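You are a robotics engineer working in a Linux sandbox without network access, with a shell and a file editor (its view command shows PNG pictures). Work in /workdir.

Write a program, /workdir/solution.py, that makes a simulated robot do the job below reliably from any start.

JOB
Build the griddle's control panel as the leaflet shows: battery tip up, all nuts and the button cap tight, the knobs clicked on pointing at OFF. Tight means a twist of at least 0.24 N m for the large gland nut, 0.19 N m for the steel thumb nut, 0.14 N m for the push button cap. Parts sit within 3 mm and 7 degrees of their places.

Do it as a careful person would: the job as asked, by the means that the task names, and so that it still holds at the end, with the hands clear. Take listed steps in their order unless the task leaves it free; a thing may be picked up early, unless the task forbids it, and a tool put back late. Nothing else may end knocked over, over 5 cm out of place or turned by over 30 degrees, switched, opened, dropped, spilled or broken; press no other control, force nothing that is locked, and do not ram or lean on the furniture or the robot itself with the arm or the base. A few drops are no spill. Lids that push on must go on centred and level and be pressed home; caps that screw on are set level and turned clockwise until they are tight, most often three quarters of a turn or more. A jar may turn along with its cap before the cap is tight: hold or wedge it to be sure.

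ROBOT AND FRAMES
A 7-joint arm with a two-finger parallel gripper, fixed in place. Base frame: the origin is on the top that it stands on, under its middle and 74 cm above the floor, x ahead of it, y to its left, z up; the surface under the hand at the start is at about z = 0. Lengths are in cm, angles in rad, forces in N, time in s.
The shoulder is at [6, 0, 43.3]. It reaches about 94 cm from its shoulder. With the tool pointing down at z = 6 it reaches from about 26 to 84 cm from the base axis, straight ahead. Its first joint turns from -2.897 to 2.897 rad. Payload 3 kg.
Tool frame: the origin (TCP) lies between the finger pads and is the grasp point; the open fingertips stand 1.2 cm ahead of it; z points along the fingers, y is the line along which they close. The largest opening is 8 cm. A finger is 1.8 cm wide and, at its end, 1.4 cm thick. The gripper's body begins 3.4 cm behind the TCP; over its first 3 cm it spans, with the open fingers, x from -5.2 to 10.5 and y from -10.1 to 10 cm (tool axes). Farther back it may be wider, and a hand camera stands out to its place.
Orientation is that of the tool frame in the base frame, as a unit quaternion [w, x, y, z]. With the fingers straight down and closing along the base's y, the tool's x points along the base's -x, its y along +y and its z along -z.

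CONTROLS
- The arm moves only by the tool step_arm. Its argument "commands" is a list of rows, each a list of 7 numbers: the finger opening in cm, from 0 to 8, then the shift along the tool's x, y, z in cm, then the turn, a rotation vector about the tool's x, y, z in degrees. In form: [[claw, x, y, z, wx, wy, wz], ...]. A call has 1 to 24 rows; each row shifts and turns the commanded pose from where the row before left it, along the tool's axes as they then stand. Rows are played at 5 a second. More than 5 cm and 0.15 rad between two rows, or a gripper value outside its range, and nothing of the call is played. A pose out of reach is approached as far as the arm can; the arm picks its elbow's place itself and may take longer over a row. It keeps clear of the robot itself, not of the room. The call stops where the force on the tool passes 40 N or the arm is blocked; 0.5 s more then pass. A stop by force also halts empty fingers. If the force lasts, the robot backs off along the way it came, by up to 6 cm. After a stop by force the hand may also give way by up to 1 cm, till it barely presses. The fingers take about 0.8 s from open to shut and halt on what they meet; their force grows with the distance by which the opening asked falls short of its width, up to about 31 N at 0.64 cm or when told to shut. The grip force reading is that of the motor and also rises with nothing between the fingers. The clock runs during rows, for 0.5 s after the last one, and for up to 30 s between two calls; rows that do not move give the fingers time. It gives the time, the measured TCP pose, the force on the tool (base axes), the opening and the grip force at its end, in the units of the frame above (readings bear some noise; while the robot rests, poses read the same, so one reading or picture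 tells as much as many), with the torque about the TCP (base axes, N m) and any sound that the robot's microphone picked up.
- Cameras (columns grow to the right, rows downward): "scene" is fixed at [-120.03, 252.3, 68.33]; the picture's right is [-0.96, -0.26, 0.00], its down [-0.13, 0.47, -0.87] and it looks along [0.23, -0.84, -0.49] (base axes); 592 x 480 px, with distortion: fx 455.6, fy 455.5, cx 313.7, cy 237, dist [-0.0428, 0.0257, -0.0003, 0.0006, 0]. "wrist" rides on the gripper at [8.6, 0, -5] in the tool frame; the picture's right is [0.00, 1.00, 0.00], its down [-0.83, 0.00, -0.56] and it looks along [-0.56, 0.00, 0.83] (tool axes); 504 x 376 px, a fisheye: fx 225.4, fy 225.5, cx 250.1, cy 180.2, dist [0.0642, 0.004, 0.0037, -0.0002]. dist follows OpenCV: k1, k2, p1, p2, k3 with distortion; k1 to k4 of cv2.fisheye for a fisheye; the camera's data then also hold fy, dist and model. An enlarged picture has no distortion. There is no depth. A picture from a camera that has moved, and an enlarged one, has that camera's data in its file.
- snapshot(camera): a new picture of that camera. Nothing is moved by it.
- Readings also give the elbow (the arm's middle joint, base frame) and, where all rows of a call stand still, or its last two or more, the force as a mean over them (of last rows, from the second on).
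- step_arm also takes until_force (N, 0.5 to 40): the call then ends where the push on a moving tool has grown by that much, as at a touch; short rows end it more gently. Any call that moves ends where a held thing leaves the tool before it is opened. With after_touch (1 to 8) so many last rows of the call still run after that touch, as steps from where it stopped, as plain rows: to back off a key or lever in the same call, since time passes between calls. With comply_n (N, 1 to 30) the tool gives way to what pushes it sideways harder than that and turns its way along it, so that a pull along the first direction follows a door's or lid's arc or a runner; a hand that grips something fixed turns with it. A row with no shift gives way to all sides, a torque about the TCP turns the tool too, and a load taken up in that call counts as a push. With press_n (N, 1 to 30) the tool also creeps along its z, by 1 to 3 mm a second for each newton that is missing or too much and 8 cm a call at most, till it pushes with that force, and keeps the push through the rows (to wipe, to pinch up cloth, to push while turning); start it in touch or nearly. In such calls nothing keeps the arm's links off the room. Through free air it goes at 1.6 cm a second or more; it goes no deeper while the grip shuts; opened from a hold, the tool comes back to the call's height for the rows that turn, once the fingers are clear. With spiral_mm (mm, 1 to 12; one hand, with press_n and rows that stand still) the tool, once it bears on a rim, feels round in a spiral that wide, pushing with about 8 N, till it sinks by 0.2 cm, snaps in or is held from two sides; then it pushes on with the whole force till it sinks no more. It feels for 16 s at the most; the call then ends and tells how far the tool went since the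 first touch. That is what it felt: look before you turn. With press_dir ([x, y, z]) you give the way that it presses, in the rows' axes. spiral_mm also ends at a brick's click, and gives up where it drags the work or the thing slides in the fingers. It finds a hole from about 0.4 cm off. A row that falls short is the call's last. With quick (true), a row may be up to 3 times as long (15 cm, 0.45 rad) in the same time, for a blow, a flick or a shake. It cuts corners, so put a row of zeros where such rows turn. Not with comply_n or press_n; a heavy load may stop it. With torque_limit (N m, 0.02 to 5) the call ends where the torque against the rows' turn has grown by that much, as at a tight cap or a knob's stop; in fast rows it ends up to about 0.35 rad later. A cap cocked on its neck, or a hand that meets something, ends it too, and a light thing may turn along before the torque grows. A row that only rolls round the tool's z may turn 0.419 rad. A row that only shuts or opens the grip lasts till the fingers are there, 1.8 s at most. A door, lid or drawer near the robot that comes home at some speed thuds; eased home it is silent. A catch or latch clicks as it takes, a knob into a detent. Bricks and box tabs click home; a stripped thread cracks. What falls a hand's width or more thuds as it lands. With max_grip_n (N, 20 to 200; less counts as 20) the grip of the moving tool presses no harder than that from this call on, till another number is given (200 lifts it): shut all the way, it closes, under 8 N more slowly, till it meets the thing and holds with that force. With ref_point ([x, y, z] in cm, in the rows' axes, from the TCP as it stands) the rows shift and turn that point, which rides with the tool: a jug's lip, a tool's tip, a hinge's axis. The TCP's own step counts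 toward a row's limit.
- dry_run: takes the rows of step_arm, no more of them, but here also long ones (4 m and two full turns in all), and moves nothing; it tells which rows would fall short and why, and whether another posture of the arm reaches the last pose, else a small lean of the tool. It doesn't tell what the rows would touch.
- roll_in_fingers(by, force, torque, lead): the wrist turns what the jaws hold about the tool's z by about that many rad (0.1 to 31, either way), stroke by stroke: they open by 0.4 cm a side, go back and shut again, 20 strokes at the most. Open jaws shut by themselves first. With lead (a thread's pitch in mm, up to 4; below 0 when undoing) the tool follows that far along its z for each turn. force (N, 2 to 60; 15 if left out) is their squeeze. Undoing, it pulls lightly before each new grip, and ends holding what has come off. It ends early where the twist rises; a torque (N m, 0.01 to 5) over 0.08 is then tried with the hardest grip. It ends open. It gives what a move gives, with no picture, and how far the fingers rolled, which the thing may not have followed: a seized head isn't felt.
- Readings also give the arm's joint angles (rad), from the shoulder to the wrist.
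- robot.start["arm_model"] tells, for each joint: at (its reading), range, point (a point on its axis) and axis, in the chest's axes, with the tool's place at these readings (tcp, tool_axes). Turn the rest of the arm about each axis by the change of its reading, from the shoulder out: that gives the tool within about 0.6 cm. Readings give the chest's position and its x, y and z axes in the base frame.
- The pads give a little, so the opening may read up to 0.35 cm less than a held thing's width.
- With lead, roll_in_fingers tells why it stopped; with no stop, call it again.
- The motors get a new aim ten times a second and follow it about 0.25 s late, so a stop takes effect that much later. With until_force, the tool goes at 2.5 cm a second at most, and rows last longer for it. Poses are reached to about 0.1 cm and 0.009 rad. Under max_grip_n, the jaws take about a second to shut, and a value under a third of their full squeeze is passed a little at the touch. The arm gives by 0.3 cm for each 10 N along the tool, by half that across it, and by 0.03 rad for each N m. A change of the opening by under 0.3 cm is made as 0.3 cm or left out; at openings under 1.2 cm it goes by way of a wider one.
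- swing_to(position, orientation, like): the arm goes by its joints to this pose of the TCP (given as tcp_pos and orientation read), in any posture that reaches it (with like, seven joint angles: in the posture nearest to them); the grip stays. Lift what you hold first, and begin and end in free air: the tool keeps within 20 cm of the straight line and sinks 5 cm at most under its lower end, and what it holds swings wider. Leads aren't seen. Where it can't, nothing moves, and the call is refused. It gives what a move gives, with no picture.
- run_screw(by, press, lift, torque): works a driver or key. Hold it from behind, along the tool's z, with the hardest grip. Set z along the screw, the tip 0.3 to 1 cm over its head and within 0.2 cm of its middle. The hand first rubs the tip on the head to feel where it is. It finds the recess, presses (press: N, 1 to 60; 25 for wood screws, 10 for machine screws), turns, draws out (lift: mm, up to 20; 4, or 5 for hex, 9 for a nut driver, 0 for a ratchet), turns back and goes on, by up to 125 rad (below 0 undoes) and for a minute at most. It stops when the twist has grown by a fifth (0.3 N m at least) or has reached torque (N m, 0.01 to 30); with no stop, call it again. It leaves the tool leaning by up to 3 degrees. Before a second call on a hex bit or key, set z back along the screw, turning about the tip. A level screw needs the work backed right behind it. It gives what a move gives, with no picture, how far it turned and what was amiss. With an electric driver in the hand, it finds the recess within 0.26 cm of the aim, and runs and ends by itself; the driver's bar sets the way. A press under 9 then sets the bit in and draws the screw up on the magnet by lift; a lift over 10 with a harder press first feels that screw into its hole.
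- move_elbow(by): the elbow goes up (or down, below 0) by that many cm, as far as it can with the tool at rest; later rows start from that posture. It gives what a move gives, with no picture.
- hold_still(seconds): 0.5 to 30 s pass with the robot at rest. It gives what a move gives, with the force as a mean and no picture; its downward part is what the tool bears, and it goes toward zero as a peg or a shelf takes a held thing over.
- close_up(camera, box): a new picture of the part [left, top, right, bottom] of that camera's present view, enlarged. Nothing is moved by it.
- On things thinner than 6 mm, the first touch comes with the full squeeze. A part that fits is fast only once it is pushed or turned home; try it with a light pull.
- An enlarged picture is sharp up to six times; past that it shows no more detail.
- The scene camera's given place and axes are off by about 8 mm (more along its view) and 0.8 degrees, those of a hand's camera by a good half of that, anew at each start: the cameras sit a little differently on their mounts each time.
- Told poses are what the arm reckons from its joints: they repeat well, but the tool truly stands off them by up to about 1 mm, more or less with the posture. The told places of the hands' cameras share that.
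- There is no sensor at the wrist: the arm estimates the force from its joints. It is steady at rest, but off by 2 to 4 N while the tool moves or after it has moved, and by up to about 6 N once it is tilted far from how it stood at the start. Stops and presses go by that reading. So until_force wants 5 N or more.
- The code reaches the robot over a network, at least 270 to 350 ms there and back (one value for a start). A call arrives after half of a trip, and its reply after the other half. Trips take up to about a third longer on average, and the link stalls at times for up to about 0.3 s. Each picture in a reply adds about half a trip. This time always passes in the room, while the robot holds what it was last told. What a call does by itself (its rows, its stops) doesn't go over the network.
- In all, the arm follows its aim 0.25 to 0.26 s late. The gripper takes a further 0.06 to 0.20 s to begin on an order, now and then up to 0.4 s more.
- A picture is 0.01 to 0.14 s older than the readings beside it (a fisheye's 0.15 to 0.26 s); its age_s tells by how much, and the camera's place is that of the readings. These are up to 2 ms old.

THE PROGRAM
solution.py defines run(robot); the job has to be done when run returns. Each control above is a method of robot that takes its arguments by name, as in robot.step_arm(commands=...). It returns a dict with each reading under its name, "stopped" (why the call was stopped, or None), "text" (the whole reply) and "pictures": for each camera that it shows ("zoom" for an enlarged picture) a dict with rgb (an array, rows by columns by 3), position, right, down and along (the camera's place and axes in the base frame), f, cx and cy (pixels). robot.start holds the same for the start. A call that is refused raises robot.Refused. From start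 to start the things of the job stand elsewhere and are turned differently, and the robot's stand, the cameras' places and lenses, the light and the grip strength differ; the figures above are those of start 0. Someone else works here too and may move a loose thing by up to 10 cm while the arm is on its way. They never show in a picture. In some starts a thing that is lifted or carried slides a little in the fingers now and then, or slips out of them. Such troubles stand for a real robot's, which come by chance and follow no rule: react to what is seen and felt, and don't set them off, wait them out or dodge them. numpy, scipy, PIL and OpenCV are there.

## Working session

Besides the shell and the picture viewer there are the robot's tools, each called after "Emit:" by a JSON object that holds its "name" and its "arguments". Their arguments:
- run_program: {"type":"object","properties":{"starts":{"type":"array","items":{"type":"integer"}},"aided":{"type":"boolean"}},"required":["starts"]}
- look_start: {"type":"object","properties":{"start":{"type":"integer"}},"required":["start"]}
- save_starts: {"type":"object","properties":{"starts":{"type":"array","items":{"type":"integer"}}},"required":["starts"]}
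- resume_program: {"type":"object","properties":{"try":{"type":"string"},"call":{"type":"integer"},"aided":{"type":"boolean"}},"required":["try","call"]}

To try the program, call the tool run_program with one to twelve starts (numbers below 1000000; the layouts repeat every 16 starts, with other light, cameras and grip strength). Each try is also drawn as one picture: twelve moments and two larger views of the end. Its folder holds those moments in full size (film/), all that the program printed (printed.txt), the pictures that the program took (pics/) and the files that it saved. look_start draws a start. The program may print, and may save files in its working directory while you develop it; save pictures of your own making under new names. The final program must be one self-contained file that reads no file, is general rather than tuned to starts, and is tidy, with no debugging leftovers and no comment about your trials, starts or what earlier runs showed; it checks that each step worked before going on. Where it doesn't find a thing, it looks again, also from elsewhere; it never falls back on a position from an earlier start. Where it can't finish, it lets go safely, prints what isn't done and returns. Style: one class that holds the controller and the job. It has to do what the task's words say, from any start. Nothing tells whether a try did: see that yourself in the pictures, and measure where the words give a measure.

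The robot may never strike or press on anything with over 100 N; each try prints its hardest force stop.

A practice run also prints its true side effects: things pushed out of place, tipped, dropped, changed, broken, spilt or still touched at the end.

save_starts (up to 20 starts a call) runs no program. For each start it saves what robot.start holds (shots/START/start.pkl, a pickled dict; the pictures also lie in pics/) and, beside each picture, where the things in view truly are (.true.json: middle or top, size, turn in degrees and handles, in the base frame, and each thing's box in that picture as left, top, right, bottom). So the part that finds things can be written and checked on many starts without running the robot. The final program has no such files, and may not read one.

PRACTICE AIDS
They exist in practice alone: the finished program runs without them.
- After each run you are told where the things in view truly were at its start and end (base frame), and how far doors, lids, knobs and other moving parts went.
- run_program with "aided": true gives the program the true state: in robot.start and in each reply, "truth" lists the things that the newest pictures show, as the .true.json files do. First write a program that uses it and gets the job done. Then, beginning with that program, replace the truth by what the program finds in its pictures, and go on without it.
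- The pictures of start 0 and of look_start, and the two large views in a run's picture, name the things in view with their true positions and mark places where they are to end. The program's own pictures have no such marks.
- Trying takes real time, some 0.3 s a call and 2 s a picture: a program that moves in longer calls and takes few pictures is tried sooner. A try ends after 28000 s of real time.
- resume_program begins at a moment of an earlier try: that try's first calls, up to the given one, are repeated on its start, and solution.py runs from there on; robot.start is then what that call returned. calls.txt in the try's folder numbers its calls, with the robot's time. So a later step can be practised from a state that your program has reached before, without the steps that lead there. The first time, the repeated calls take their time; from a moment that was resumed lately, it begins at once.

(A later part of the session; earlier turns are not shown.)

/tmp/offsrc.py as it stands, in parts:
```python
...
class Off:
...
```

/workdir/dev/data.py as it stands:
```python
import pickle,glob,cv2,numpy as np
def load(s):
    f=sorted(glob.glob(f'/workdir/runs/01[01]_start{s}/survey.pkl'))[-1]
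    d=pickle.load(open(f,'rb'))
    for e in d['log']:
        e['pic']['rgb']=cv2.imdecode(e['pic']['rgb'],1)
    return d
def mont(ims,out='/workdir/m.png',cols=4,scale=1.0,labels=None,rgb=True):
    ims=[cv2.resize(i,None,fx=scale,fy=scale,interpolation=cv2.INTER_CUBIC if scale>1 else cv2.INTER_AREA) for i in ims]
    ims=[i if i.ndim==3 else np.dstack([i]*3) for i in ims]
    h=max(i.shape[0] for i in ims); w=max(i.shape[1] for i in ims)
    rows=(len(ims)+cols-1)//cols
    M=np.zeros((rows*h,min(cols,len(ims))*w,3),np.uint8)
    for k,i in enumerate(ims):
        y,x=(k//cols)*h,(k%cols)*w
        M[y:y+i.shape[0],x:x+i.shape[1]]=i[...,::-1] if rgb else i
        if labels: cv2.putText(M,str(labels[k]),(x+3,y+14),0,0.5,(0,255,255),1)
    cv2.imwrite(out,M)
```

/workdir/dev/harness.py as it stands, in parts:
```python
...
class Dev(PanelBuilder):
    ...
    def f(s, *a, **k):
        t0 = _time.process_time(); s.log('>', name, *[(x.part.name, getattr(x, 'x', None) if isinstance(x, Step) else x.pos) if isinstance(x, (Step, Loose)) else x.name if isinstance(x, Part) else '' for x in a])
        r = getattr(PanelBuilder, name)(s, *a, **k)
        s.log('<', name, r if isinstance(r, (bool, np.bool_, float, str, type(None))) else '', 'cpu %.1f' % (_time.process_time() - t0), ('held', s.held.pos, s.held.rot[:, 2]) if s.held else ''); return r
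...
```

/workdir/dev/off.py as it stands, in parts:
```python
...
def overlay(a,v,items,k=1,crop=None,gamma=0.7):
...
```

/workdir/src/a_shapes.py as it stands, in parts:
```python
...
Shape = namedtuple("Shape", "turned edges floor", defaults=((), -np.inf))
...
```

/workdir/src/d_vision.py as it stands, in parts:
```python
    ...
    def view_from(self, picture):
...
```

```bash
cd /workdir; cat runs/012_start1/log.txt | cut -c1-260; cat > dev/ov.py <<'E'
"""ov.py run n1 n2 ... : overlays of the fits on views"""
import sys,pickle,glob,cv2,numpy as np
sys.path.insert(0,'/workdir/dev')
from off import *
def getview(a,run,n):
    e=pickle.load(open('/workdir/runs/%s/v%03d.pkl'%(run,n),'rb')); p=e['pic']; p['rgb']=cv2.imdecode(p['rgb'],1)
    a.pos,a.rot,a.width=e['pos'],e['rot'],e['width']; a.mount_error=e['state']['mount_error']; a.e=e
    return a.view_from(p)
def blank(): return Off.__new__(Off)
if __name__=='__main__':
    run=sys.argv[1]; a=blank(); fits=pickle.load(open('/workdir/runs/%s/fits.pkl'%run,'rb')); ims=[];lab=[]
    for n in sys.argv[2:]:
        raw=n.endswith('r'); n=int(n.rstrip('r')); v=getview(a,run,n); F=[f for f in fits if f[0]==n and not raw]
        if F: a.mount_error=F[-1][6]
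        ims.append(overlay(a,v,[(Shape(*f[2]),(f[3],f[4])) for f in F])); lab.append('%d '%n+' '.join('%s %.2f'%(f[1][:5],f[5]) for f in F[:4]))
    mont(ims,cols=3 if len(ims)!=4 else 2,labels=lab)
E
```

```text
> survey
  #1 t1 step_arm {'rows': 3, 'claw': np.float64(8.0), 'sum': [0.0, 0.0, -10.76, 0.0, 0.0, 0.0]} -> [25.97 45.24 45.01] F [ 1.  -1.2 -0.6] T [0.09 0.2  0.  ] w 7.99 g 0.0  {"joints allow a turn about the tool's z of": [0.873, -4.887]}
  #2 t4 swing_to {'position': [29.27, 32.54, 46.0]} -> [29.24 32.56 45.96] F [ 1.6 -0.4 -0.3] T [ 0.02  0.18 -0.04] w 7.99 g 0.0  
  #3 snapshot {}
  #4 t7 swing_to {'position': [45.55, 5.98, 46.0]} -> [45.55  5.97 46.04] F [ 1.9 -0.1  0. ] T [ 0.07  0.2  -0.14] w 7.99 g 0.0  
  #5 snapshot {}
  #6 t9 swing_to {'position': [37.84, -24.21, 46.0]} -> [ 37.83 -24.21  45.97] F [-0.2  0.6  0.6] T [-0.07  0.   -0.01] w 7.99 g 0.0  
  #7 snapshot {}
  #8 t12 swing_to {'position': [10.82, -39.71, 46.0]} -> [ 10.82 -39.69  46.  ] F [-0.5 -0.2  1.6] T [ 0.   -0.04 -0.09] w 7.99 g 0.1  
  #9 snapshot {}
     hunt MANIFOLD v3 score 0.43 [24.02 24.57  0.  ] d [-15.98  24.57   0.  ] yaw -80.9 tilt 0.0
     hunt LEAFLET v3 score 0.48 [47.51 25.83  0.  ] d [ 1.77 -2.23 -0.  ] yaw -88.9 tilt 0.0
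     hunt TRAY v3 score 0.76 [29.81 54.13  0.  ] d [ 5.61 -0.86 -0.  ] yaw -89.6 tilt 0.0
     hunt TRAY v3 score 0.74 [29.05 -5.91  0.  ] d [-4.66 -1.65  0.  ] yaw -90.0 tilt 0.0
     hunt FASCIA v3 score 0.59 [37.33 23.95  0.  ] d [-1.49 -3.   -0.  ] yaw -93.6 tilt 0.0
< survey None cpu 11.8 
> check_panel
  #10 t27 swing_to {'position': [42.51, -11.7, 35.3]} -> [ 42.54 -11.64  35.33] F [-1.6  0.   1. ] T [-0.16 -0.14 -0.07] w 7.99 g 0.0  
  #11 t30 swing_to {'position': [29.97, 23.99, 26.04]} -> [29.98 24.   26.05] F [0.3 0.2 0.8] T [0.   0.04 0.02] w 7.99 g 0.0  
  #12 close_up {'box': [119, 16, 382, 276]}
     locate MANIFOLD v12 score 0.62 [23.43 24.88  0.  ] d [-0.59  0.3   0.  ] yaw -80.4 tilt 0.0
< check_panel True cpu 0.4 
> calibrate
  #13 t36 swing_to {'position': [23.43, 24.88, 13.0]} -> [23.42 24.9  12.97] F [ 0.5 -0.1  0.5] T [0.05 0.09 0.02] w 7.99 g 0.1  
  #14 close_up {'box': [196, 115, 305, 225]}
     locate VALVE v14 score 0.43 [23.88 24.46  0.76] d [ 0.7  -0.06 -0.14] yaw -0.0 tilt 0.0
     locate VALVE v14 score 0.74 [24.02 24.62  0.24] d [ 0.71 -0.08 -0.21] yaw 0.0 tilt 0.0
     locate VALVE v14 score 0.74 [24.03 24.63  0.21] d [ 0.6  -0.24  0.21] yaw -0.0 tilt 0.0
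     locate VALVE v14 score 0.44 [24.27 24.83 -0.38] d [ 0.72 -0.22  0.08] yaw 0.0 tilt 0.0
     locate VALVE v14 score 0.39 [24.45 25.   -0.86] d [ 0.78 -0.23  0.04] yaw 0.0 tilt 0.0
  #15 t39 swing_to {'position': [23.43, 24.88, 13.0]} -> [23.43 24.9  12.97] F [-0.9 -0.3  0.2] T [ 0.06 -0.01  0.01] w 7.99 g 0.0  
  #16 close_up {'box': [197, 116, 306, 225]}
     locate VALVE v16 score 0.48 [24.88 25.22  0.63] d [ 1.18  0.68 -0.27] yaw 0.0 tilt 0.0
     locate VALVE v16 score 0.79 [24.81 25.34  0.25] d [ 1.24  0.63 -0.2 ] yaw -0.0 tilt 0.0
     locate VALVE v16 score 0.79 [24.81 25.35  0.24] d [1.38 0.47 0.24] yaw -0.0 tilt 0.0
     locate VALVE v16 score 0.51 [24.63 25.55 -0.29] d [1.34 0.51 0.16] yaw 0.0 tilt 0.0
     locate VALVE v16 score 0.40 [24.33 25.93 -0.88] d [1.18 0.72 0.02] yaw 0.0 tilt 0.0
  #17 t48 swing_to {'position': [23.43, 24.88, 13.0]} -> [23.45 24.85 12.96] F [ 0.5 -0.6  0.5] T [0.   0.1  0.03] w 7.99 g 0.1  
  #18 close_up {'box': [196, 115, 305, 225]}
     locate VALVE v18 score 0.38 [24.63 26.32  0.86] d [ 0.81  1.27 -0.05] yaw -0.0 tilt 0.0
     locate VALVE v18 score 0.77 [24.36 26.3   0.23] d [ 0.73  1.34 -0.22] yaw -0.0 tilt 0.0
     locate VALVE v18 score 0.78 [24.35 26.3   0.21] d [0.92 1.42 0.21] yaw 0.0 tilt 0.0
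     locate VALVE v18 score 0.47 [24.11 26.17 -0.32] d [0.88 1.38 0.13] yaw -0.0 tilt 0.0
     locate VALVE v18 score 0.41 [23.84 26.02 -0.98] d [ 0.81  1.32 -0.07] yaw -0.0 tilt 0.0
  #19 t55 swing_to {'position': [24.14, 30.66, 13.0]} -> [24.12 30.67 13.05] F [ 0.6 -0.9  1.1] T [ 0.23  0.09 -0.04] w 7.99 g 0.1  
  #20 close_up {'box': [264, 152, 357, 248]}
     locate VALVE v20 score 0.47 [24.55 26.55  0.62] d [ 0.73  1.26 -0.2 ] yaw -0.0 tilt 0.0
     locate VALVE v20 score 0.76 [24.34 26.29  0.25] d [ 0.72  1.2  -0.16] yaw -0.0 tilt 0.0
     locate VALVE v20 score 0.76 [24.34 26.29  0.24] d [0.91 1.41 0.24] yaw -0.0 tilt 0.0
     locate VALVE v20 score 0.50 [24.06 26.09 -0.22] d [0.83 1.42 0.19] yaw 0.0 tilt 0.0
     locate VALVE v20 score 0.40 [23.96 25.79 -0.62] d [0.92 1.33 0.2 ] yaw -0.0 tilt 0.0
  #21 t60 swing_to {'position': [23.43, 24.88, 20.0]} -> [23.42 24.88 20.01] F [-0.6 -0.6  1. ] T [ 0.14  0.05 -0.04] w 7.99 g 0.1  
  #22 close_up {'box': [211, 95, 292, 173]}
     locate VALVE v22 score 0.73 [24.41 26.29  0.32] d [ 0.68  1.28 -0.63] yaw -0.0 tilt 0.0
     locate VALVE v22 score 0.73 [24.39 26.29  0.26] d [ 0.81  1.34 -0.21] yaw -0.0 tilt 0.0
     locate VALVE v22 score 0.73 [24.38 26.28  0.23] d [0.95 1.4  0.23] yaw 0.0 tilt 0.0
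     locate VALVE v22 score 0.49 [24.14 26.15 -0.51] d [ 0.86  1.34 -0.03] yaw 0.0 tilt 0.0
     locate VALVE v22 score 0.44 [23.95 26.09 -0.94] d [0.82 1.34 0.01] yaw 0.0 tilt 0.0
  #23 t64 swing_to {'position': [23.43, 24.88, 13.0]} -> [23.42 24.93 13.  ] F [ 0.1 -0.5 -0.2] T [0.04 0.03 0.  ] w 7.99 g 0.0  
  #24 close_up {'box': [197, 116, 306, 225]}
     locate VALVE v24 score 0.45 [23.26 26.24  0.62] d [-0.1   0.94 -0.29] yaw 0.0 tilt 0.0
     locate VALVE v24 score 0.73 [23.29 26.12  0.25] d [-0.11  1.03 -0.2 ] yaw 0.0 tilt 0.0
     locate VALVE v24 score 0.73 [23.29 26.11  0.23] d [-0.14  1.23  0.23] yaw 0.0 tilt 0.0
     locate VALVE v24 score 0.44 [23.32 25.85 -0.44] d [-0.14  1.18  0.01] yaw -0.0 tilt 0.0
     locate VALVE v24 score 0.38 [23.25 25.59 -0.91] d [-0.24  1.14 -0.  ] yaw 0.0 tilt 0.0
  #25 t71 swing_to {'position': [28.22, 27.89, 13.0]} -> [28.19 27.89 13.02] F [ 0.8 -1.   1.1] T [ 0.09  0.15 -0.09] w 7.99 g 0.1  
  #26 close_up {'box': [135, 62, 252, 179]}
     locate VALVE v26 score 0.35 [23.   25.27  0.84] d [-0.23  0.14 -0.11] yaw 0.0 tilt 0.0
     locate VALVE v26 score 0.66 [23.11 25.15  0.25] d [-0.22  0.15 -0.23] yaw -0.0 tilt 0.0
     locate VALVE v26 score 0.66 [23.12 25.14  0.23] d [-0.31  0.27  0.23] yaw -0.0 tilt 0.0
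     locate VALVE v26 score 0.41 [23.24 25.01 -0.44] d [-0.28  0.26  0.03] yaw -0.0 tilt 0.0
     locate VALVE v26 score 0.37 [23.33 24.92 -0.88] d [-0.29  0.3   0.07] yaw 0.0 tilt 0.0
  #27 t75 swing_to {'position': [29.28, 23.55, 20.0]} -> [29.28 23.49 20.01] F [ 0.4 -0.9 -0.1] T [-0.07  0.05  0.03] w 7.99 g 0.0  
  #28 close_up {'box': [206, 34, 296, 114]}
     locate VALVE v28 score 0.52 [23.16 25.09  0.8 ] d [-0.16  0.2  -0.19] yaw 0.0 tilt 0.0
     locate VALVE v28 score 0.74 [23.16 25.1   0.21] d [-0.21  0.21 -0.29] yaw -0.0 tilt 0.0
     locate VALVE v28 score 0.73 [23.17 25.1   0.18] d [-0.26  0.22  0.18] yaw 0.0 tilt 0.0
     locate VALVE v28 score 0.52 [23.19 25.09 -0.55] d [-0.29  0.23 -0.05] yaw 0.0 tilt 0.0
     locate VALVE v28 score 0.48 [23.29 25.16 -0.78] d [-0.24  0.3   0.22] yaw 0.0 tilt 0.0
< calibrate True cpu 7.6 
> check_panel
  #29 t78 swing_to {'position': [29.39, 24.42, 26.04]} -> [29.42 24.4  26.04] F [ 0.8 -1.1  0.6] T [ 0.05  0.07 -0.13] w 7.99 g 0.0  
  #30 close_up {'box': [113, 11, 381, 274]}
     locate MANIFOLD v30 score 0.70 [23.95 25.47  0.  ] d [0.52 0.59 0.  ] yaw -80.2 tilt 0.0
< check_panel True cpu 0.4 
CHECKPOINT 30 cal
> find valve spindle
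  #31 t81 swing_to {'position': [33.41, 49.35, 28.04]} -> [33.42 49.35 28.08] F [-1.1  0.   1.1] T [ 0.02 -0.11 -0.05] w 7.99 g 0.1  
  #32 close_up {'box': [134, 28, 362, 253]}
     locate TRAY v32 score 0.85 [29.76 54.67 -0.  ] d [-0.05  0.54 -0.  ] yaw -90.0 tilt 0.0
     spot CAP v32 score 0.66 [21.93 47.16  0.4 ] d [0. 0. 0.] yaw -0.0 tilt 0.0
     spot CAP v32 score 0.57 [37.99 54.88  0.4 ] d [0. 0. 0.] yaw -0.0 tilt 0.0
     spot GLAND_NUT v32 score 0.94 [21.94 47.16  0.4 ] d [0. 0. 0.] yaw -0.0 tilt 0.0
     spot GLAND_NUT v32 score 0.90 [22.46 62.8   0.4 ] d [0. 0. 0.] yaw -0.0 tilt 0.0
     spot BUSH v32 score 0.90 [29.16 46.73  0.4 ] d [0. 0. 0.] yaw -0.0 tilt 0.0
     spot BUSH v32 score 0.82 [17.76 55.19  0.4 ] d [0. 0. 0.] yaw 0.0 tilt 0.0
     spot SPINDLE v32 score 0.68 [38.1  48.87  0.4 ] d [0. 0. 0.] yaw 0.0 tilt 0.0
     spot SPINDLE v32 score 0.53 [38.18 60.82  0.4 ] d [0. 0. 0.] yaw 0.0 tilt 0.0
     spot BATTERY v32 score 0.55 [38.04 54.88  0.4 ] d [0. 0. 0.] yaw -0.0 tilt 0.0
   stock: fascia [37.3 24.   0. ]; button cap [21.9 47.2  0.4]; gland nut [22.5 62.8  0.4]; seal bush [29.2 46.7  0.4]; seal bush [17.8 55.2  0.4]; valve spindle [38.1 48.9  0.4]; valve spindle [38.2 60.8  0.4]; battery [38.  54.9  0.4]
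  #33 snapshot {}
     fit LEAFLET v33 score 0.38 [47.31 25.57 -0.  ] d [-0.2  -0.26 -0.  ] yaw -90.7 tilt 0.0
< find  cpu 3.4 
> take ('valve spindle', array([38.1 , 48.87,  0.4 ]))
  #34 t88 swing_to {'position': [38.1, 48.87, 11.2]} -> [38.05 48.89 11.18] F [-0.9 -0.3  0.2] T [-0.05 -0.09  0.07] w 7.99 g 0.0  
  #35 dry_run None
  #36 t90 step_arm {'rows': 1, 'claw': np.float64(2.0), 'sum': [0.0, 0.0, 0.0, 0.0, 0.0, 0.0]} -> [38.07 48.88 11.2 ] F [-0.8 -0.4  0.6] T [-0.02 -0.1   0.06] w 1.97 g 0.1  {'mean force': [-0.82, -0.45, 0.67], "joints allow a turn about the tool's z of": [1.22
  #37 close_up {'box': [174, 109, 312, 247]}
     locate SPINDLE v37 score 0.72 [38.05 48.93  0.4 ] d [-0.04  0.06  0.  ] yaw 0.0 tilt 0.0
  #38 t92 step_arm {'until_force': 7.0, 'rows': 6, 'claw': np.float64(2.0), 'sum': [0.04, 0.03, 2.7, 0.03, 0.11, 0.2]} -> [38.1  48.97  8.52] F [ 0.3 -1.1  0. ] T [ 0.1   0.15 -0.05] w 1.97 g 0.2  {"joints allow a turn about the tool's z of": [1.222, -5.76]}
  #39 t94 step_arm {'until_force': 7.0, 'rows': 6, 'claw': np.float64(2.0), 'sum': [0.02, -0.06, 1.72, 0.03, 0.11, -0.27]} -> [38.07 48.91  6.78] F [ 0.  -0.5 -0.5] T [0.01 0.09 0.09] w 1.97 g 0.1  {"joints allow a turn about the tool's z of": [1.222, -5.76]}
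  #40 t96 step_arm {'rows': 1, 'claw': np.float64(0.0), 'sum': [0.0, 0.0, 0.0, 0.0, 0.0, 0.0]} -> [38.07 48.91  6.78] F [ 0.2 -0.3 -0.4] T [0.01 0.08 0.09] w 0.96 g 27.6  {'mean force': [0.17, -0.35, -0.45], "joints allow a turn about the tool's z of": [1.222,
  #41 t97 hold_still {'seconds': 0.5} -> [38.07 48.9   6.77] F [ 0.3 -0.2 -0.4] T [0.   0.09 0.1 ] w 0.96 g 26.9  {'mean force': [0.19, -0.21, -0.42]}
  #42 t98 step_arm {'rows': 3, 'claw': np.float64(0.0), 'sum': [0.02, 0.01, -4.43, 0.03, 0.11, 0.2]} -> [38.01 48.94 11.22] F [-1.1 -0.3 -0.7] T [ 0.06  0.02 -0.08] w 0.96 g 26.8  {"joints allow a turn about the tool's z of": [1.222, -5.76]}
  #43 t100 step_arm {'rows': 2, 'claw': np.float64(0.0), 'sum': [0.03, -0.03, -4.76, 0.0, 0.0, 0.0]} -> [38.05 48.85 15.93] F [ 0.1 -0.3 -1.1] T [0.03 0.13 0.  ] w 0.96 g 26.4  {"joints allow a turn about the tool's z of": [1.222, -5.76]}
< take True cpu 0.5 ('held', array([0.04, 0.01, 6.37]), array([-0.,  0., -1.]))
> go_over ('valve spindle', 0.0)
  #44 t102 swing_to {'position': [38.63, 48.09, 18.82]} -> [38.66 48.11 18.77] F [-1.3  0.1 -1.1] T [ 0.02 -0.03  0.01] w 0.96 g 27.0  
  #45 t104 swing_to {'position': [30.23, 42.22, 18.69]} -> [30.24 42.16 18.7 ] F [-1.5  0.9 -0.8] T [-0.06 -0.08 -0.06] w 0.96 g 27.7  
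  #46 t106 swing_to {'position': [23.95, 25.5, 15.57]} -> [23.95 25.53 15.57] F [ 0.4  0.1 -0.8] T [-0.12  0.17 -0.1 ] w 0.96 g 26.7  
  #47 dry_run None
< go_over  cpu 0.2 ('held', array([0.04, 0.01, 6.37]), array([-0.,  0., -1.]))
> look_at_held
  #48 close_up {'box': [158, 143, 324, 306]}
     locate SPINDLE v48 score 0.69 [23.98 25.38  9.24] d [ 0.03 -0.1   0.04] yaw 115.2 tilt 0.5
< look_at_held True cpu 0.1 ('held', array([0.14, 0.02, 6.33]), array([-0.,  0., -1.]))
> look_at_place ('valve spindle', 0.0)
  #49 close_up {'box': [205, 106, 284, 184]}
     locate station v49 score 0.74 [23.93 25.49  0.  ] d [-0.01  0.02 -0.  ] yaw 0.0 tilt 0.0
< look_at_place  cpu 0.4 ('held', array([0.14, 0.02, 6.33]), array([-0.,  0., -1.]))
CHECKPOINT 49 over
  #50 t110 step_arm {'rows': 2, 'claw': np.float64(0.0), 'sum': [-0.1, 0.0, 4.14, 0.07, -0.17, 0.17]} -> [23.92 25.6  11.47] F [ 0.7 -1.1 -0.4] T [0.16 0.14 0.01] w 0.96 g 27.0  {"joints allow a turn about the tool's z of": [1.396, -5.411]}
  #51 t111 step_arm {'rows': 1, 'claw': np.float64(0.0), 'sum': [-0.02, 0.01, 0.04, -0.1, 0.21, -0.25]} -> [23.89 25.59 11.39] F [ 0.8 -0.9 -0.7] T [0.1  0.19 0.03] w 0.96 g 27.0  {"joints allow a turn about the tool's z of": [1.396, -5.411]}
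  #52 t112 step_arm {'rows': 1, 'claw': np.float64(0.0), 'sum': [-0.02, -0.02, -0.04, -0.1, 0.21, 0.17]} -> [23.91 25.58 11.45] F [ 0.4 -0.1 -0.3] T [ 0.02  0.07 -0.03] w 0.96 g 27.3  {"joints allow a turn about the tool's z of": [1.396, -5.411]}
  #53 close_up {'box': [195, 131, 291, 227]}
  #54 t117 step_arm {'until_force': 7.0, 'rows': 22, 'claw': np.float64(0.0), 'sum': [-0.04, -0.02, 4.32, 0.1, -0.33, 0.17]} -> [23.88 25.68  8.15] F [ 0.2 -0.2  1.4] T [-0.07 -0.01  0.12] w 0.96 g 27.1 STOP stopped in row 19: the force on the tool changed by 
  #55 t118 step_arm {'rows': 1, 'claw': np.float64(2.0), 'sum': [0.0, 0.0, 0.0, 0.0, 0.0, 0.0]} -> [23.88 25.68  8.14] F [0.  0.  0.9] T [-0.05 -0.02  0.12] w 1.94 g 0.1  {'mean force': [0.12, 0.03, 1.01], "joints allow a turn about the tool's z of": [5.934, -
  #56 t119 step_arm {'rows': 2, 'claw': np.float64(2.0), 'sum': [0.0, 0.0, -3.36, 0.0, 0.0, 0.0]} -> [23.9  25.61 11.58] F [-0.5  0.2 -0.4] T [-0.07  0.04 -0.02] w 1.94 g 0.0  {"joints allow a turn about the tool's z of": [1.396, -5.411]}
  #57 close_up {'box': [174, 121, 311, 258]}
CHECKPOINT 57 done
> find valve spindle
  #58 t125 swing_to {'position': [35.7, 55.42, 28.04]} -> [35.71 55.41 28.02] F [2.  0.1 0.4] T [0.06 0.19 0.03] w 1.94 g 0.1  
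  #59 close_up {'box': [134, 28, 362, 253]}
     locate TRAY v59 score 0.86 [29.82 54.62 -0.  ] d [ 0.07 -0.05 -0.  ] yaw -90.2 tilt 0.0
     spot GLAND_NUT v59 score 0.95 [21.96 47.12  0.4 ] d [0. 0. 0.] yaw 0.0 tilt 0.0
     spot GLAND_NUT v59 score 0.91 [22.5  62.73  0.4 ] d [0. 0. 0.] yaw -0.0 tilt 0.0
     spot THUMB_NUT v59 score 0.65 [29.21 46.94  0.4 ] d [0. 0. 0.] yaw -0.0 tilt 0.0
   stock: fascia [37.3 24.   0. ]; button cap [21.9 47.1  0.4]; gland nut [22.5 62.7  0.4]; seal bush [29.2 46.7  0.4]; seal bush [17.8 55.1  0.4]; valve spindle [38.1 60.9  0.4]; battery [38.1 54.8  0.4]
  #60 snapshot {}
     fit LEAFLET v60 score 0.49 [47.18 25.54 -0.  ] d [-0.13 -0.03 -0.  ] yaw -89.8 tilt 0.0
< find  cpu 2.5 
> take ('valve spindle', array([38.09, 60.86,  0.4 ]))
  #61 t130 swing_to {'position': [38.09, 60.86, 11.2]} -> [38.07 60.86 11.18] F [ 0.4 -0.3  0.4] T [0.02 0.14 0.02] w 1.94 g 0.0  
  #62 dry_run None
  #63 t131 step_arm {'rows': 1, 'claw': np.float64(2.0), 'sum': [0.0, 0.0, 0.0, 0.0, 0.0, 0.0]} -> [38.09 60.87 11.21] F [ 0.5 -0.2  0.5] T [0.01 0.15 0.02] w 1.94 g 0.0  {'mean force': [0.56, -0.2, 0.55], "joints allow a turn about the tool's z of": [1.571, -
  #64 close_up {'box': [174, 109, 312, 247]}
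     locate SPINDLE v64 score 0.71 [38.03 60.86  0.4 ] d [-0.06  0.    0.  ] yaw -0.0 tilt 0.0
  #65 t134 step_arm {'until_force': 7.0, 'rows': 6, 'claw': np.float64(2.0), 'sum': [0.06, 0.01, 2.71, 0.1, 0.13, -0.05]} -> [38.   60.85  8.55] F [-0.1 -0.7  0.6] T [-0.01  0.09  0.11] w 1.94 g 0.0  {"joints allow a turn about the tool's z of": [1.571, -4.887
< truncated lines 159-162 >
..., -0.04, -0.05]} -> [38.09 60.87 11.16] F [ 0.7  0.  -1.1] T [-0.04  0.19 -0.08] w 0.96 g 27.1  {"joints allow a turn about the tool's z of": [1.571, -4.887]}
  #70 t141 step_arm {'rows': 2, 'claw': np.float64(0.0), 'sum': [0.02, 0.02, -4.82, 0.0, 0.0, 0.0]} -> [38.1  60.87 15.93] F [-0.6 -0.1 -0.7] T [-0.03  0.03  0.01] w 0.96 g 27.0  {"joints allow a turn about the tool's z of": [1.745, -4.887]}
< take True cpu 0.4 ('held', array([-0.04,  0.06,  6.37]), array([ 0.  , -0.01, -1.  ]))
> go_over ('valve spindle', 7.2)
  #71 t144 swing_to {'position': [40.54, 48.94, 19.16]} -> [40.57 48.92 19.19] F [-3.3  1.4  0. ] T [-0.18 -0.18 -0.2 ] w 0.96 g 26.9  
   REFUSED swing_to {'position': [25.19, 18.42, 16.37]} it found no way there; nothing moved
  #72 t146 swing_to {'position': [37.22, 33.85, 16.39]} -> [37.23 33.85 16.37] F [-1.5  0.8  0.2] T [-0.04  0.01 -0.06] w 0.96 g 27.1  
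  #73 t148 swing_to {'position': [25.19, 18.42, 16.37]} -> [25.15 18.41 16.42] F [ 0.5 -0.5 -1.5] T [0.04 0.11 0.07] w 0.96 g 27.1  
  #74 dry_run None
< go_over  cpu 0.3 ('held', array([-0.04,  0.06,  6.37]), array([ 0.  , -0.01, -1.  ]))
> look_at_held
  #75 close_up {'box': [159, 144, 324, 306]}
     locate SPINDLE v75 score 0.77 [25.22 18.41 10.09] d [0.08 0.03 0.04] yaw -140.1 tilt 0.9
< look_at_held True cpu 0.2 ('held', array([0.04, 0.09, 6.33]), array([ 0.  , -0.01, -1.  ]))
> look_at_place ('valve spindle', 7.2)
  #76 close_up {'box': [209, 105, 284, 179]}
     locate station v76 score 0.75 [25.2  18.42  0.  ] d [ 0.02  0.05 -0.  ] yaw 0.0 tilt 0.0
< look_at_place  cpu 0.3 ('held', array([0.04, 0.09, 6.33]), array([ 0.  , -0.01, -1.  ]))
CHECKPOINT 76 over
  #77 t151 step_arm {'rows': 2, 'claw': np.float64(0.0), 'sum': [-0.01, 0.01, 4.99, -0.09, -0.11, 0.14]} -> [25.17 18.48 11.4 ] F [-1.2 -0.4 -1.1] T [ 0.03 -0.09 -0.03] w 0.96 g 26.7  {"joints allow a turn about the tool's z of": [1.571, -5.411]}
  #78 t152 step_arm {'rows': 1, 'claw': np.float64(0.0), 'sum': [-0.06, 0.01, -0.03, 0.19, 0.11, -0.12]} -> [25.18 18.36 11.39] F [-0.6 -0.4 -1.1] T [0.01 0.07 0.01] w 0.96 g 26.7  {"joints allow a turn about the tool's z of": [1.571, -5.411]}
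  #79 t153 step_arm {'rows': 1, 'claw': np.float64(0.0), 'sum': [0.01, -0.09, -0.04, 0.09, 0.07, -0.22]} -> [25.06 18.48 11.46] F [-0.2 -0.7 -1.6] T [0.02 0.03 0.  ] w 0.96 g 26.8  {"joints allow a turn about the tool's z of": [1.571, -5.411]}
  #80 close_up {'box': [198, 131, 294, 228]}
  #81 t158 step_arm {'until_force': 7.0, 'rows': 22, 'claw': np.float64(0.0), 'sum': [0.02, 0.12, 4.33, -0.2, -0.15, 0.25]} -> [25.15 18.41  8.18] F [1.2 0.  0.4] T [ 0.09  0.09 -0.12] w 0.96 g 26.6 STOP stopped in row 19: the force on the tool changed by as m
  #82 t159 step_arm {'rows': 1, 'claw': np.float64(2.0), 'sum': [0.0, 0.0, 0.0, 0.0, 0.0, 0.0]} -> [25.15 18.32  8.17] F [ 0.6 -0.5  0.7] T [ 0.03  0.08 -0.06] w 1.94 g 0.0  {'mean force': [0.72, -0.29, 0.68], "joints allow a turn about the tool's z of": [1.57
  #83 t161 step_arm {'rows': 2, 'claw': np.float64(2.0), 'sum': [0.0, -0.03, -3.35, 0.0, 0.0, 0.0]} -> [25.16 18.37 11.54] F [ 0.   0.8 -0.1] T [-0.07 -0.03 -0.01] w 1.94 g 0.0  {"joints allow a turn about the tool's z of": [1.571, -5.411]}
  #84 close_up {'box': [175, 123, 311, 260]}
CHECKPOINT 84 done
> find seal bush
  #85 t165 swing_to {'position': [33.43, 49.84, 28.04]} -> [33.42 49.82 28.07] F [-0.9 -0.2 -0.4] T [-0.04  0.01 -0.03] w 1.94 g 0.1  
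  #86 close_up {'box': [133, 28, 361, 253]}
     locate TRAY v86 score 0.86 [29.59 54.53 -0.  ] d [-0.24 -0.09 -0.  ] yaw -90.2 tilt 0.0
     spot GLAND_NUT v86 score 0.94 [21.85 47.09  0.4 ] d [0. 0. 0.] yaw -0.0 tilt 0.0
     spot GLAND_NUT v86 score 0.90 [22.45 62.7   0.4 ] d [0. 0. 0.] yaw -0.0 tilt 0.0
     spot GLAND_NUT v86 score 0.60 [38.01 60.61  0.4 ] d [0. 0. 0.] yaw 0.0 tilt 0.0
   stock: fascia [37.3 24.   0. ]; button cap [21.8 47.1  0.4]; gland nut [22.5 62.7  0.4]; seal bush [29.1 46.6  0.4]; seal bush [17.7 55.1  0.4]; battery [38.  54.7  0.4]; gland nut [38.  60.6  0.4]
  #87 snapshot {}
     fit LEAFLET v87 score 0.41 [46.93 25.54 -0.  ] d [-0.24  0.   -0.  ] yaw -89.4 tilt 0.0
< find  cpu 2.2 
> take ('seal bush', array([29.06, 46.64,  0.4 ]))
  #88 t171 swing_to {'position': [29.06, 46.64, 11.2]} -> [29.05 46.66 11.16] F [ 1.4 -0.4  0.1] T [0.09 0.12 0.01] w 1.94 g 0.0  
  #89 dry_run None
  #90 t173 step_arm {'rows': 1, 'claw': np.float64(2.56), 'sum': [0.0, 0.0, 0.0, 0.0, 0.0, 0.0]} -> [29.06 46.65 11.17] F [ 1.5 -0.4 -0.2] T [0.1  0.14 0.  ] w 2.54 g 0.1  {'mean force': [1.47, -0.43, -0.17], "joints allow a turn about the tool's z of": [2.967
  #91 close_up {'box': [197, 110, 291, 204]}
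     locate BUSH v91 score 0.77 [29.06 46.75  0.4 ] d [0.   0.11 0.  ] yaw 0.0 tilt 0.0
  #92 t177 step_arm {'until_force': 7.0, 'rows': 15, 'claw': np.float64(2.56), 'sum': [-0.1, 0.02, 7.07, 0.07, -0.09, 0.05]} -> [29.1  46.79  4.11] F [ 0.1 -0.9  0.8] T [ 0.11  0.09 -0.03] w 2.54 g 0.1  {"joints allow a turn about the tool's z of": [2.967, -4.
  #93 t179 step_arm {'until_force': 7.0, 'rows': 6, 'claw': np.float64(2.56), 'sum': [0.05, 0.02, 1.71, 0.07, -0.09, 0.05]} -> [29.12 46.73  2.43] F [ 0.9 -1.6  0.3] T [0.17 0.23 0.06] w 2.54 g 0.2  {"joints allow a turn about the tool's z of": [2.967, -4.189]
  #94 t181 step_arm {'rows': 1, 'claw': np.float64(0.0), 'sum': [0.0, 0.0, 0.0, 0.0, 0.0, 0.0]} -> [29.12 46.72  2.44] F [ 1.7 -1.4  0.5] T [0.16 0.22 0.08] w 1.49 g 26.8  {'mean force': [1.46, -1.45, 0.47], "joints allow a turn about the tool's z of": [2.967,
  #95 t182 hold_still {'seconds': 0.5} -> [29.12 46.71  2.44] F [ 1.6 -1.4  0.3] T [0.14 0.22 0.08] w 1.46 g 26.3  {'mean force': [1.59, -1.44, 0.45]}
  #96 t184 step_arm {'rows': 5, 'claw': np.float64(0.0), 'sum': [-0.03, 0.07, -8.76, 0.22, 0.46, 0.05]} -> [28.96 46.81 11.23] F [ 0.8  0.2 -1.4] T [-0.02  0.08 -0.06] w 1.46 g 26.7  {"joints allow a turn about the tool's z of": [2.967, -4.189]}
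  #97 t185 step_arm {'rows': 1, 'claw': np.float64(0.0), 'sum': [0.0, -0.0, -0.42, 0.0, 0.0, 0.0]} -> [28.98 46.77 11.51] F [ 0.1 -0.2 -1.3] T [ 0.05  0.11 -0.04] w 1.46 g 27.4  {"joints allow a turn about the tool's z of": [2.967, -4.189]}
< take True cpu 0.6 ('held', array([-0.  ,  0.06,  2.04]), array([-0.01,  0.  , -1.  ]))
> go_over ('seal bush', 0.0)
   REFUSED swing_to {'position': [23.9, 25.43, 14.12]} it found no way there; nothing moved
  #98 t188 swing_to {'position': [34.28, 40.92, 13.55]} -> [34.31 40.87 13.57] F [-2.   0.8 -0.6] T [-0.01 -0.07  0.03] w 1.46 g 26.6  
   REFUSED swing_to {'position': [23.9, 25.43, 14.12]} it found no way there; nothing moved
  #99 t190 swing_to {'position': [32.22, 32.22, 16.84]} -> [32.22 32.26 16.83] F [-1.8  1.  -0.5] T [-0.04 -0.13 -0.13] w 1.46 g 27.4  
  #100 t192 swing_to {'position': [23.9, 25.43, 14.12]} -> [23.87 25.42 14.08] F [ 0.  -0.6  0.1] T [ 0.03  0.15 -0.01] w 1.46 g 26.7  
  #101 dry_run None
< go_over  cpu 0.3 ('held', array([-0.  ,  0.06,  2.04]), array([-0.01,  0.  , -1.  ]))
> look_at_held
  #102 close_up {'box': [189, 202, 292, 300]}
     locate BUSH v102 score 0.57 [24.01 25.33 12.11] d [ 0.09 -0.13  0.07] yaw -34.9 tilt 0.9
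< look_at_held True cpu 0.8 ('held', array([-0.15, -0.  ,  1.98]), array([-0.01,  0.  , -1.  ]))
> look_at_place ('seal bush', 0.0)
  #103 close_up {'box': [191, 132, 296, 238]}
     locate station v103 score 0.66 [23.95 25.52  0.  ] d [-0.    0.05  0.  ] yaw -0.0 tilt 0.0
< look_at_place  cpu 0.2 ('held', array([-0.15, -0.  ,  1.98]), array([-0.01,  0.  , -1.  ]))
CHECKPOINT 103 over
  #104 t195 step_arm {'rows': 1, 'claw': np.float64(0.0), 'sum': [0.19, 0.11, 2.8, 0.06, 0.05, 0.25]} -> [23.8  25.67 11.33] F [-0.2 -0.4  0.9] T [-0.02  0.02 -0.03] w 1.46 g 27.0  {"joints allow a turn about the tool's z of": [3.142, -3.491]}
  #105 t196 step_arm {'rows': 1, 'claw': np.float64(0.0), 'sum': [-0.04, -0.04, 0.06, 0.17, 0.02, -0.11]} -> [23.78 25.62 11.31] F [-0.5 -0.2  1.3] T [-0.03  0.02  0.02] w 1.46 g 27.2  {"joints allow a turn about the tool's z of": [3.316, -3.491]}
  #106 t197 step_arm {'rows': 1, 'claw': np.float64(0.0), 'sum': [-0.02, 0.01, 0.04, 0.06, 0.05, -0.11]} -> [23.89 25.61 11.2 ] F [-0.9  0.1  0.8] T [-0.02 -0.06 -0.01] w 1.46 g 27.4  {"joints allow a turn about the tool's z of": [3.316, -3.491]}
  #107 close_up {'box': [177, 171, 302, 293]}
  #108 t204 step_arm {'until_force': 7.0, 'rows': 24, 'claw': np.float64(0.0), 'sum': [0.08, -0.06, 4.73, -0.07, -0.34, -0.2]} -> [23.83 25.57  6.52] F [-0.8 -0.2  1.4] T [0.15 0.09 0.  ] w 1.46 g 27.0 STOP stopped in row 24: the force on the tool changed by a
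  #109 t205 step_arm {'rows': 1, 'claw': np.float64(2.56), 'sum': [0.0, 0.0, 0.0, 0.0, 0.0, 0.0]} -> [23.84 25.57  6.52] F [-0.4 -0.7  1.4] T [0.14 0.09 0.01] w 2.57 g 0.1  {'mean force': [-0.53, -0.56, 1.3], "joints allow a turn about the tool's z of": [3.142
  #110 t206 step_arm {'rows': 2, 'claw': np.float64(2.56), 'sum': [-0.07, -0.01, -5.0, 0.0, 0.0, 0.0]} -> [23.93 25.52 11.55] F [ 0.5  0.3 -0.6] T [-0.04  0.11 -0.1 ] w 2.57 g 0.1  {"joints allow a turn about the tool's z of": [3.316, -3.491]}
  #111 close_up {'box': [174, 123, 311, 259]}
CHECKPOINT 111 done
> find seal bush
  #112 t211 swing_to {'position': [33.21, 49.77, 28.04]} -> [33.22 49.74 28.03] F [ 0.7 -0.2  0.6] T [ 0.    0.09 -0.01] w 2.57 g 0.1  
  #113 close_up {'box': [133, 29, 361, 254]}
     locate TRAY v113 score 0.86 [29.61 54.52 -0.  ] d [ 0.02 -0.01 -0.  ] yaw -90.2 tilt 0.0
     spot GLAND_NUT v113 score 0.94 [21.86 47.09  0.4 ] d [0. 0. 0.] yaw 0.0 tilt 0.0
     spot GLAND_NUT v113 score 0.90 [22.46 62.7   0.4 ] d [0. 0. 0.] yaw -0.0 tilt 0.0
   stock: fascia [37.3 24.   0. ]; button cap [21.8 47.1  0.4]; gland nut [22.5 62.7  0.4]; seal bush [17.7 55.1  0.4]; battery [38.  54.7  0.4]
  #114 snapshot {}
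     fit LEAFLET v114 score 0.40 [46.96 25.58 -0.  ] d [0.03 0.04 0.  ] yaw -89.4 tilt 0.0
< find  cpu 1.9 
> take ('seal bush', array([17.72, 55.12,  0.4 ]))
  #115 t216 swing_to {'position': [17.72, 55.12, 11.2]} -> [17.65 55.16 11.13] F [-0.1 -0.2  0.1] T [ 0.04  0.03 -0.08] w 2.57 g 0.0  
  #116 dry_run None
  #117 t217 step_arm {'rows': 1, 'claw': np.float64(2.56), 'sum': [0.0, 0.0, 0.0, 0.0, 0.0, 0.0]} -> [17.68 55.16 11.16] F [-0.2 -0.1  0.2] T [ 0.03  0.03 -0.09] w 2.57 g 0.0  {'mean force': [-0.16, -0.09, 0.16], "joints allow a turn about the tool's z of": [1
  #118 close_up {'box': [196, 111, 291, 205]}
     locate BUSH v118 score 0.71 [17.77 55.2   0.4 ] d [0.05 0.08 0.  ] yaw 0.0 tilt 0.0
  #119 t222 step_arm {'until_force': 7.0, 'rows': 15, 'claw': np.float64(2.56), 'sum': [-0.11, 0.04, 7.06, -0.0, -0.23, -0.11]} -> [17.83 55.09  4.17] F [0.8 0.2 1.5] T [0.   0.07 0.05] w 2.57 g 0.2  {"joints allow a turn about the tool's z of": [1.396, -5.76]
  #120 t224 step_arm {'until_force': 7.0, 'rows': 6, 'claw': np.float64(2.56), 'sum': [0.06, 0.11, 1.77, -0.0, 0.34, -0.11]} -> [17.86 55.25  2.39] F [ 1.1  0.1 -0.1] T [-0.08  0.2  -0.03] w 2.57 g 0.1  {"joints allow a turn about the tool's z of": [1.396, -5.
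  #121 t225 step_arm {'rows': 1, 'claw': np.float64(0.0), 'sum': [0.0, 0.0, 0.0, 0.0, 0.0, 0.0]} -> [17.87 55.25  2.39] F [ 1.1  0.  -0.2] T [-0.07  0.2  -0.03] w 1.49 g 26.9  {'mean force': [0.96, 0.04, -0.12], "joints allow a turn about the tool's z of": [1.
  #122 t226 hold_still {'seconds': 0.5} -> [17.87 55.25  2.39] F [1. 0. 0.] T [-0.07  0.2  -0.02] w 1.49 g 27.4  {'mean force': [0.99, 0.02, -0.14]}
  #123 t228 step_arm {'rows': 5, 'claw': np.float64(0.0), 'sum': [0.1, -0.05, -8.81, -0.11, -0.23, 0.46]} -> [17.71 55.15 11.21] F [ 0.5 -0.5 -0.3] T [ 0.04  0.1  -0.06] w 1.49 g 27.2  {"joints allow a turn about the tool's z of": [1.396, -5.76]}
  #124 t229 step_arm {'rows': 1, 'claw': np.float64(0.0), 'sum': [-0.0, -0.0, -0.39, 0.0, 0.0, 0.0]} -> [17.72 55.17 11.56] F [ 0.3 -0.1 -0.8] T [ 0.01  0.09 -0.06] w 1.49 g 27.4  {"joints allow a turn about the tool's z of": [1.396, -5.76]}
< take True cpu 0.5 ('held', array([ 0.09, -0.04,  1.99]), array([ 0., -0., -1.]))
> go_over ('seal bush', 7.2)
   REFUSED swing_to {'position': [25.13, 18.28, 14.07]} it found no way there; nothing moved
  #125 t232 swing_to {'position': [30.11, 42.71, 13.0]} -> [30.05 42.72 13.02] F [-1.  0.  0.] T [ 0.05  0.   -0.03] w 1.49 g 27.5  
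   REFUSED swing_to {'position': [25.13, 18.28, 14.07]} it found no way there; nothing moved
  #126 t234 swing_to {'position': [31.39, 30.03, 16.54]} -> [31.39 30.01 16.5 ] F [-1.7  0.1 -0.2] T [ 0.01 -0.08  0.  ] w 1.49 g 27.2  
  #127 t236 swing_to {'position': [25.13, 18.28, 14.07]} -> [25.13 18.29 14.04] F [-0.5  0.5  1. ] T [ 0.01  0.03 -0.04] w 1.49 g 26.8  
  #128 dry_run None
< go_over  cpu 0.2 ('held', array([ 0.09, -0.04,  1.99]), array([ 0., -0., -1.]))
> look_at_held
  #129 close_up {'box': [186, 201, 290, 300]}
     locate BUSH v129 score 0.59 [25.32 18.34 12.11] d [ 0.14 -0.05  0.06] yaw -139.9 tilt 0.8
< look_at_held True cpu 0.9 ('held', array([0.17, 0.08, 1.93]), array([ 0., -0., -1.]))
> look_at_place ('seal bush', 7.2)
  #130 close_up {'box': [189, 132, 295, 238]}
     locate station v130 score 0.72 [25.21 18.43  0.  ] d [0.03 0.06 0.  ] yaw -0.0 tilt 0.0
< look_at_place  cpu 0.3 ('held', array([0.17, 0.08, 1.93]), array([ 0., -0., -1.]))
CHECKPOINT 130 over
  #131 t240 step_arm {'rows': 1, 'claw': np.float64(0.0), 'sum': [-0.04, -0.13, 2.81, -0.02, -0.06, -0.12]} -> [25.05 18.38 11.26] F [ 0.1 -0.9 -0.1] T [ 0.09  0.03 -0.13] w 1.49 g 27.3  {"joints allow a turn about the tool's z of": [1.571, -5.411]}
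  #132 t241 step_arm {'rows': 1, 'claw': np.float64(0.0), 'sum': [-0.02, -0.02, 0.03, -0.02, -0.06, 0.1]} -> [24.99 18.37 11.24] F [-0.2  0.2 -0.2] T [-0.01  0.04 -0.07] w 1.49 g 26.8  {"joints allow a turn about the tool's z of": [1.571, -5.411]}
  #133 close_up {'box': [179, 165, 306, 290]}
  #134 t247 step_arm {'until_force': 7.0, 'rows': 24, 'claw': np.float64(0.0), 'sum': [0.0, 0.02, 4.64, -0.02, -0.06, 0.08]} -> [24.92 18.36  6.63] F [ 1.4 -0.2  1.2] T [0.03 0.15 0.04] w 1.46 g 26.9  {"joints allow a turn about the tool's z of": [1.571, -5.58
  #135 t248 step_arm {'until_force': 7.0, 'rows': 4, 'claw': np.float64(0.0), 'sum': [0.0, 0.0, 0.77, -0.0, -0.01, 0.01]} -> [24.99 18.4   5.91] F [ 0.1 -1.2  1.3] T [0.06 0.08 0.01] w 1.46 g 26.7  {"joints allow a turn about the tool's z of": [1.571, -5.411]}
  #136 t250 step_arm {'rows': 1, 'claw': np.float64(2.56), 'sum': [0.0, 0.0, 0.0, 0.0, 0.0, 0.0]} -> [24.98 18.4   5.92] F [ 0.  -1.3  1.4] T [0.07 0.07 0.02] w 2.57 g 0.1  {'mean force': [0.01, -1.28, 1.37], "joints allow a turn about the tool's z of": [1.571
  #137 t251 step_arm {'rows': 3, 'claw': np.float64(2.56), 'sum': [0.03, -0.01, -5.59, 0.0, 0.0, 0.0]} -> [25.02 18.36 11.5 ] F [ 0.  -0.8 -1. ] T [ 0.07  0.03 -0.03] w 2.57 g 0.1  {"joints allow a turn about the tool's z of": [1.571, -5.411]}
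  #138 close_up {'box': [175, 122, 312, 259]}
CHECKPOINT 138 done
```

```bash
cd /workdir; python dev/ov.py 012_start1 48 102 103 107r 129 138r; grep STOP runs/012_start1/log.txt | head -1 | cut -c200-600
```

```text
7.1 STOP stopped in row 19: the force on the tool changed by as much as was asked; the commanded pose now lies on the row's line, as far along as the tool got {"joints allow a turn about the tool's z of": [5.934, -5.411], 'stopped in row 19': "the force on the tool changed by as much as was asked; the commanded pose now lies on the row's line, as far along as the tool got"}
```

View /workdir/m.png

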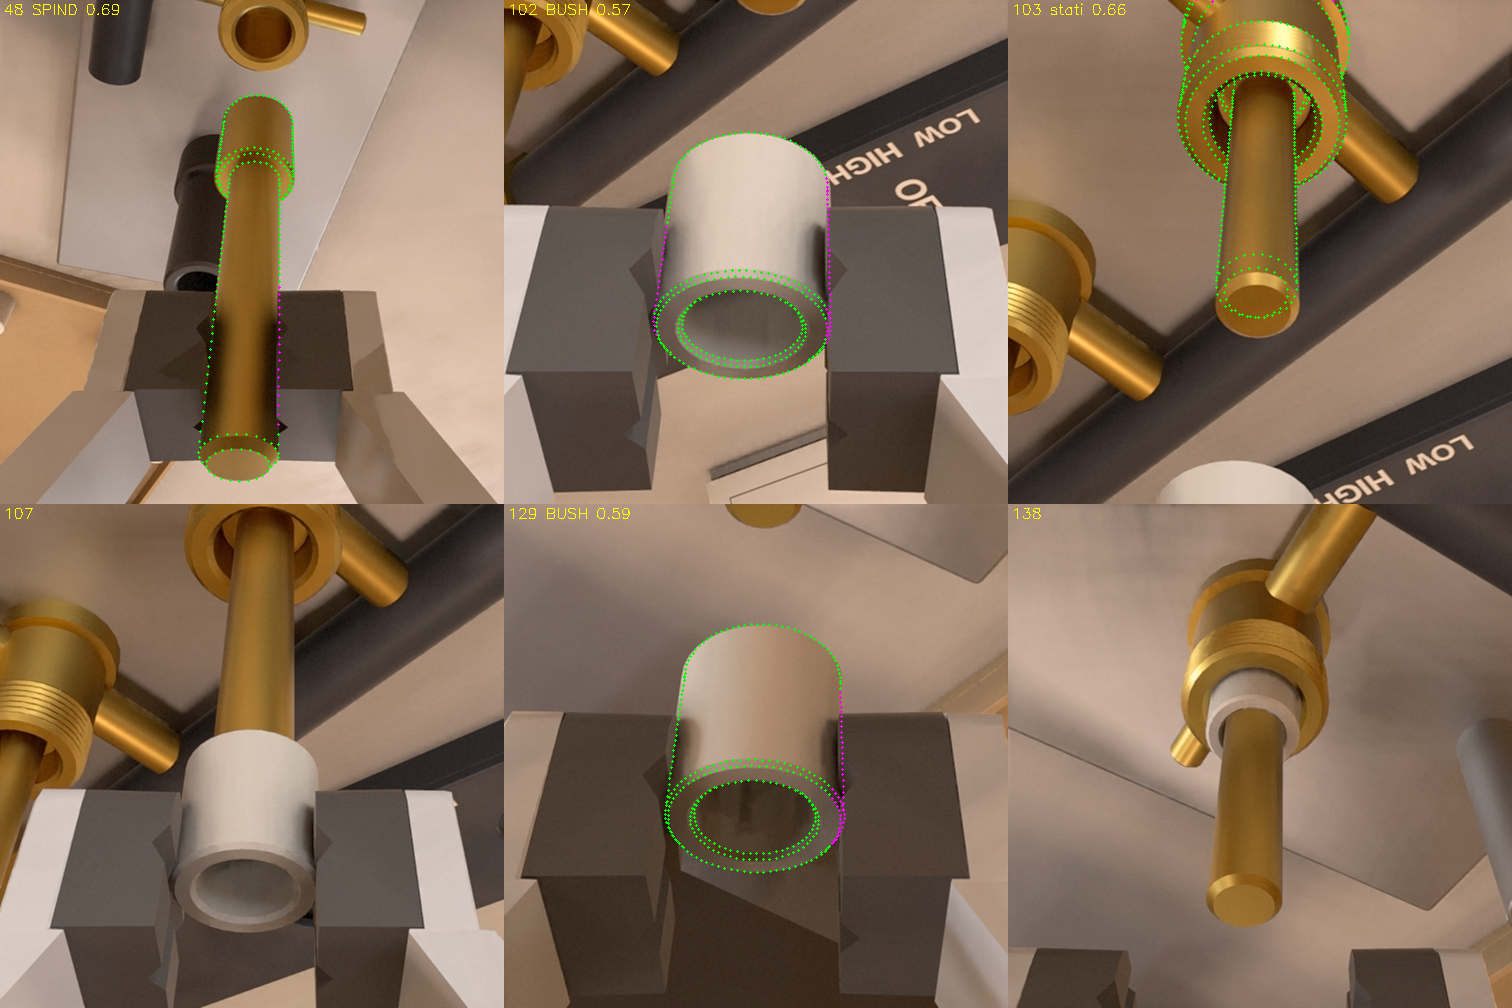

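```bash
cd /workdir; cat > t.py <<'E'
from dev.ov import *
a=blank()
np.set_printoptions(precision=3)
for f in sorted(glob.glob('runs/012_start1/v*.pkl'))[-22:]:
    v=getview(a,'012_start1',int(f[-7:-4]))
    print(f[-7:-4],(v.pos-v.tool_pos)@v.tool_rot, (v.axes[:,0]@v.tool_rot), v.dist is None)
E
python t.py; cat runs/012_start1/pics/$(ls runs/012_start1/pics | grep json | tail -1)
```

```text
057 [ 8.636  0.009 -4.974] [ 0.001  1.    -0.   ] True
059 [ 8.656 -0.087 -5.047] [-0.     1.    -0.001] True
060 [ 8.646 -0.088 -5.051] [-0.  1. -0.] False
064 [ 8.645 -0.082 -5.02 ] [0.001 1.    0.001] True
075 [ 8.62   0.064 -4.977] [ 0.001  1.    -0.001] True
076 [ 8.62   0.064 -4.987] [ 0.001  1.    -0.001] True
080 [ 8.602  0.065 -5.031] [ 0.001  1.    -0.002] True
084 [ 8.572  0.054 -5.011] [ 0.     1.    -0.002] True
086 [ 8.526 -0.032 -5.007] [0.001 1.    0.   ] True
087 [ 8.523 -0.032 -4.997] [0.001 1.    0.   ] False
091 [ 8.701  0.003 -5.006] [-0.001  1.     0.002] True
102 [ 8.576 -0.029 -5.057] [ 0.001  1.    -0.001] True
103 [ 8.584 -0.035 -5.057] [ 0.001  1.    -0.001] True
107 [ 8.544 -0.038 -5.001] [0.001 1.    0.002] True
111 [ 8.566 -0.025 -4.995] [-0.002  1.     0.001] True
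113 [ 8.563 -0.052 -5.037] [-0.001  1.    -0.001] True
114 [ 8.566 -0.046 -5.025] [-0.     1.    -0.001] False
118 [ 8.6   -0.057 -5.046] [-0.     1.     0.002] True
129 [ 8.633  0.05  -5.076] [ 0.     1.    -0.002] True
130 [ 8.633  0.05  -5.086] [ 0.     1.    -0.002] True
133 [ 8.572  0.045 -5.036] [ 0.001  1.    -0.003] True
138 [ 8.598  0.041 -5.006] [ 0.  1. -0.] True
{"position": [31.57, 23.88, 16.56], "right": [0.6483, -0.7614, 0.0006], "down": [-0.6322, -0.5378, 0.5577], "along": [-0.4243, -0.362, -0.83], "f": 780.8, "cx": 277.3, "cy": 212.1, "age_s": 0.191}
```

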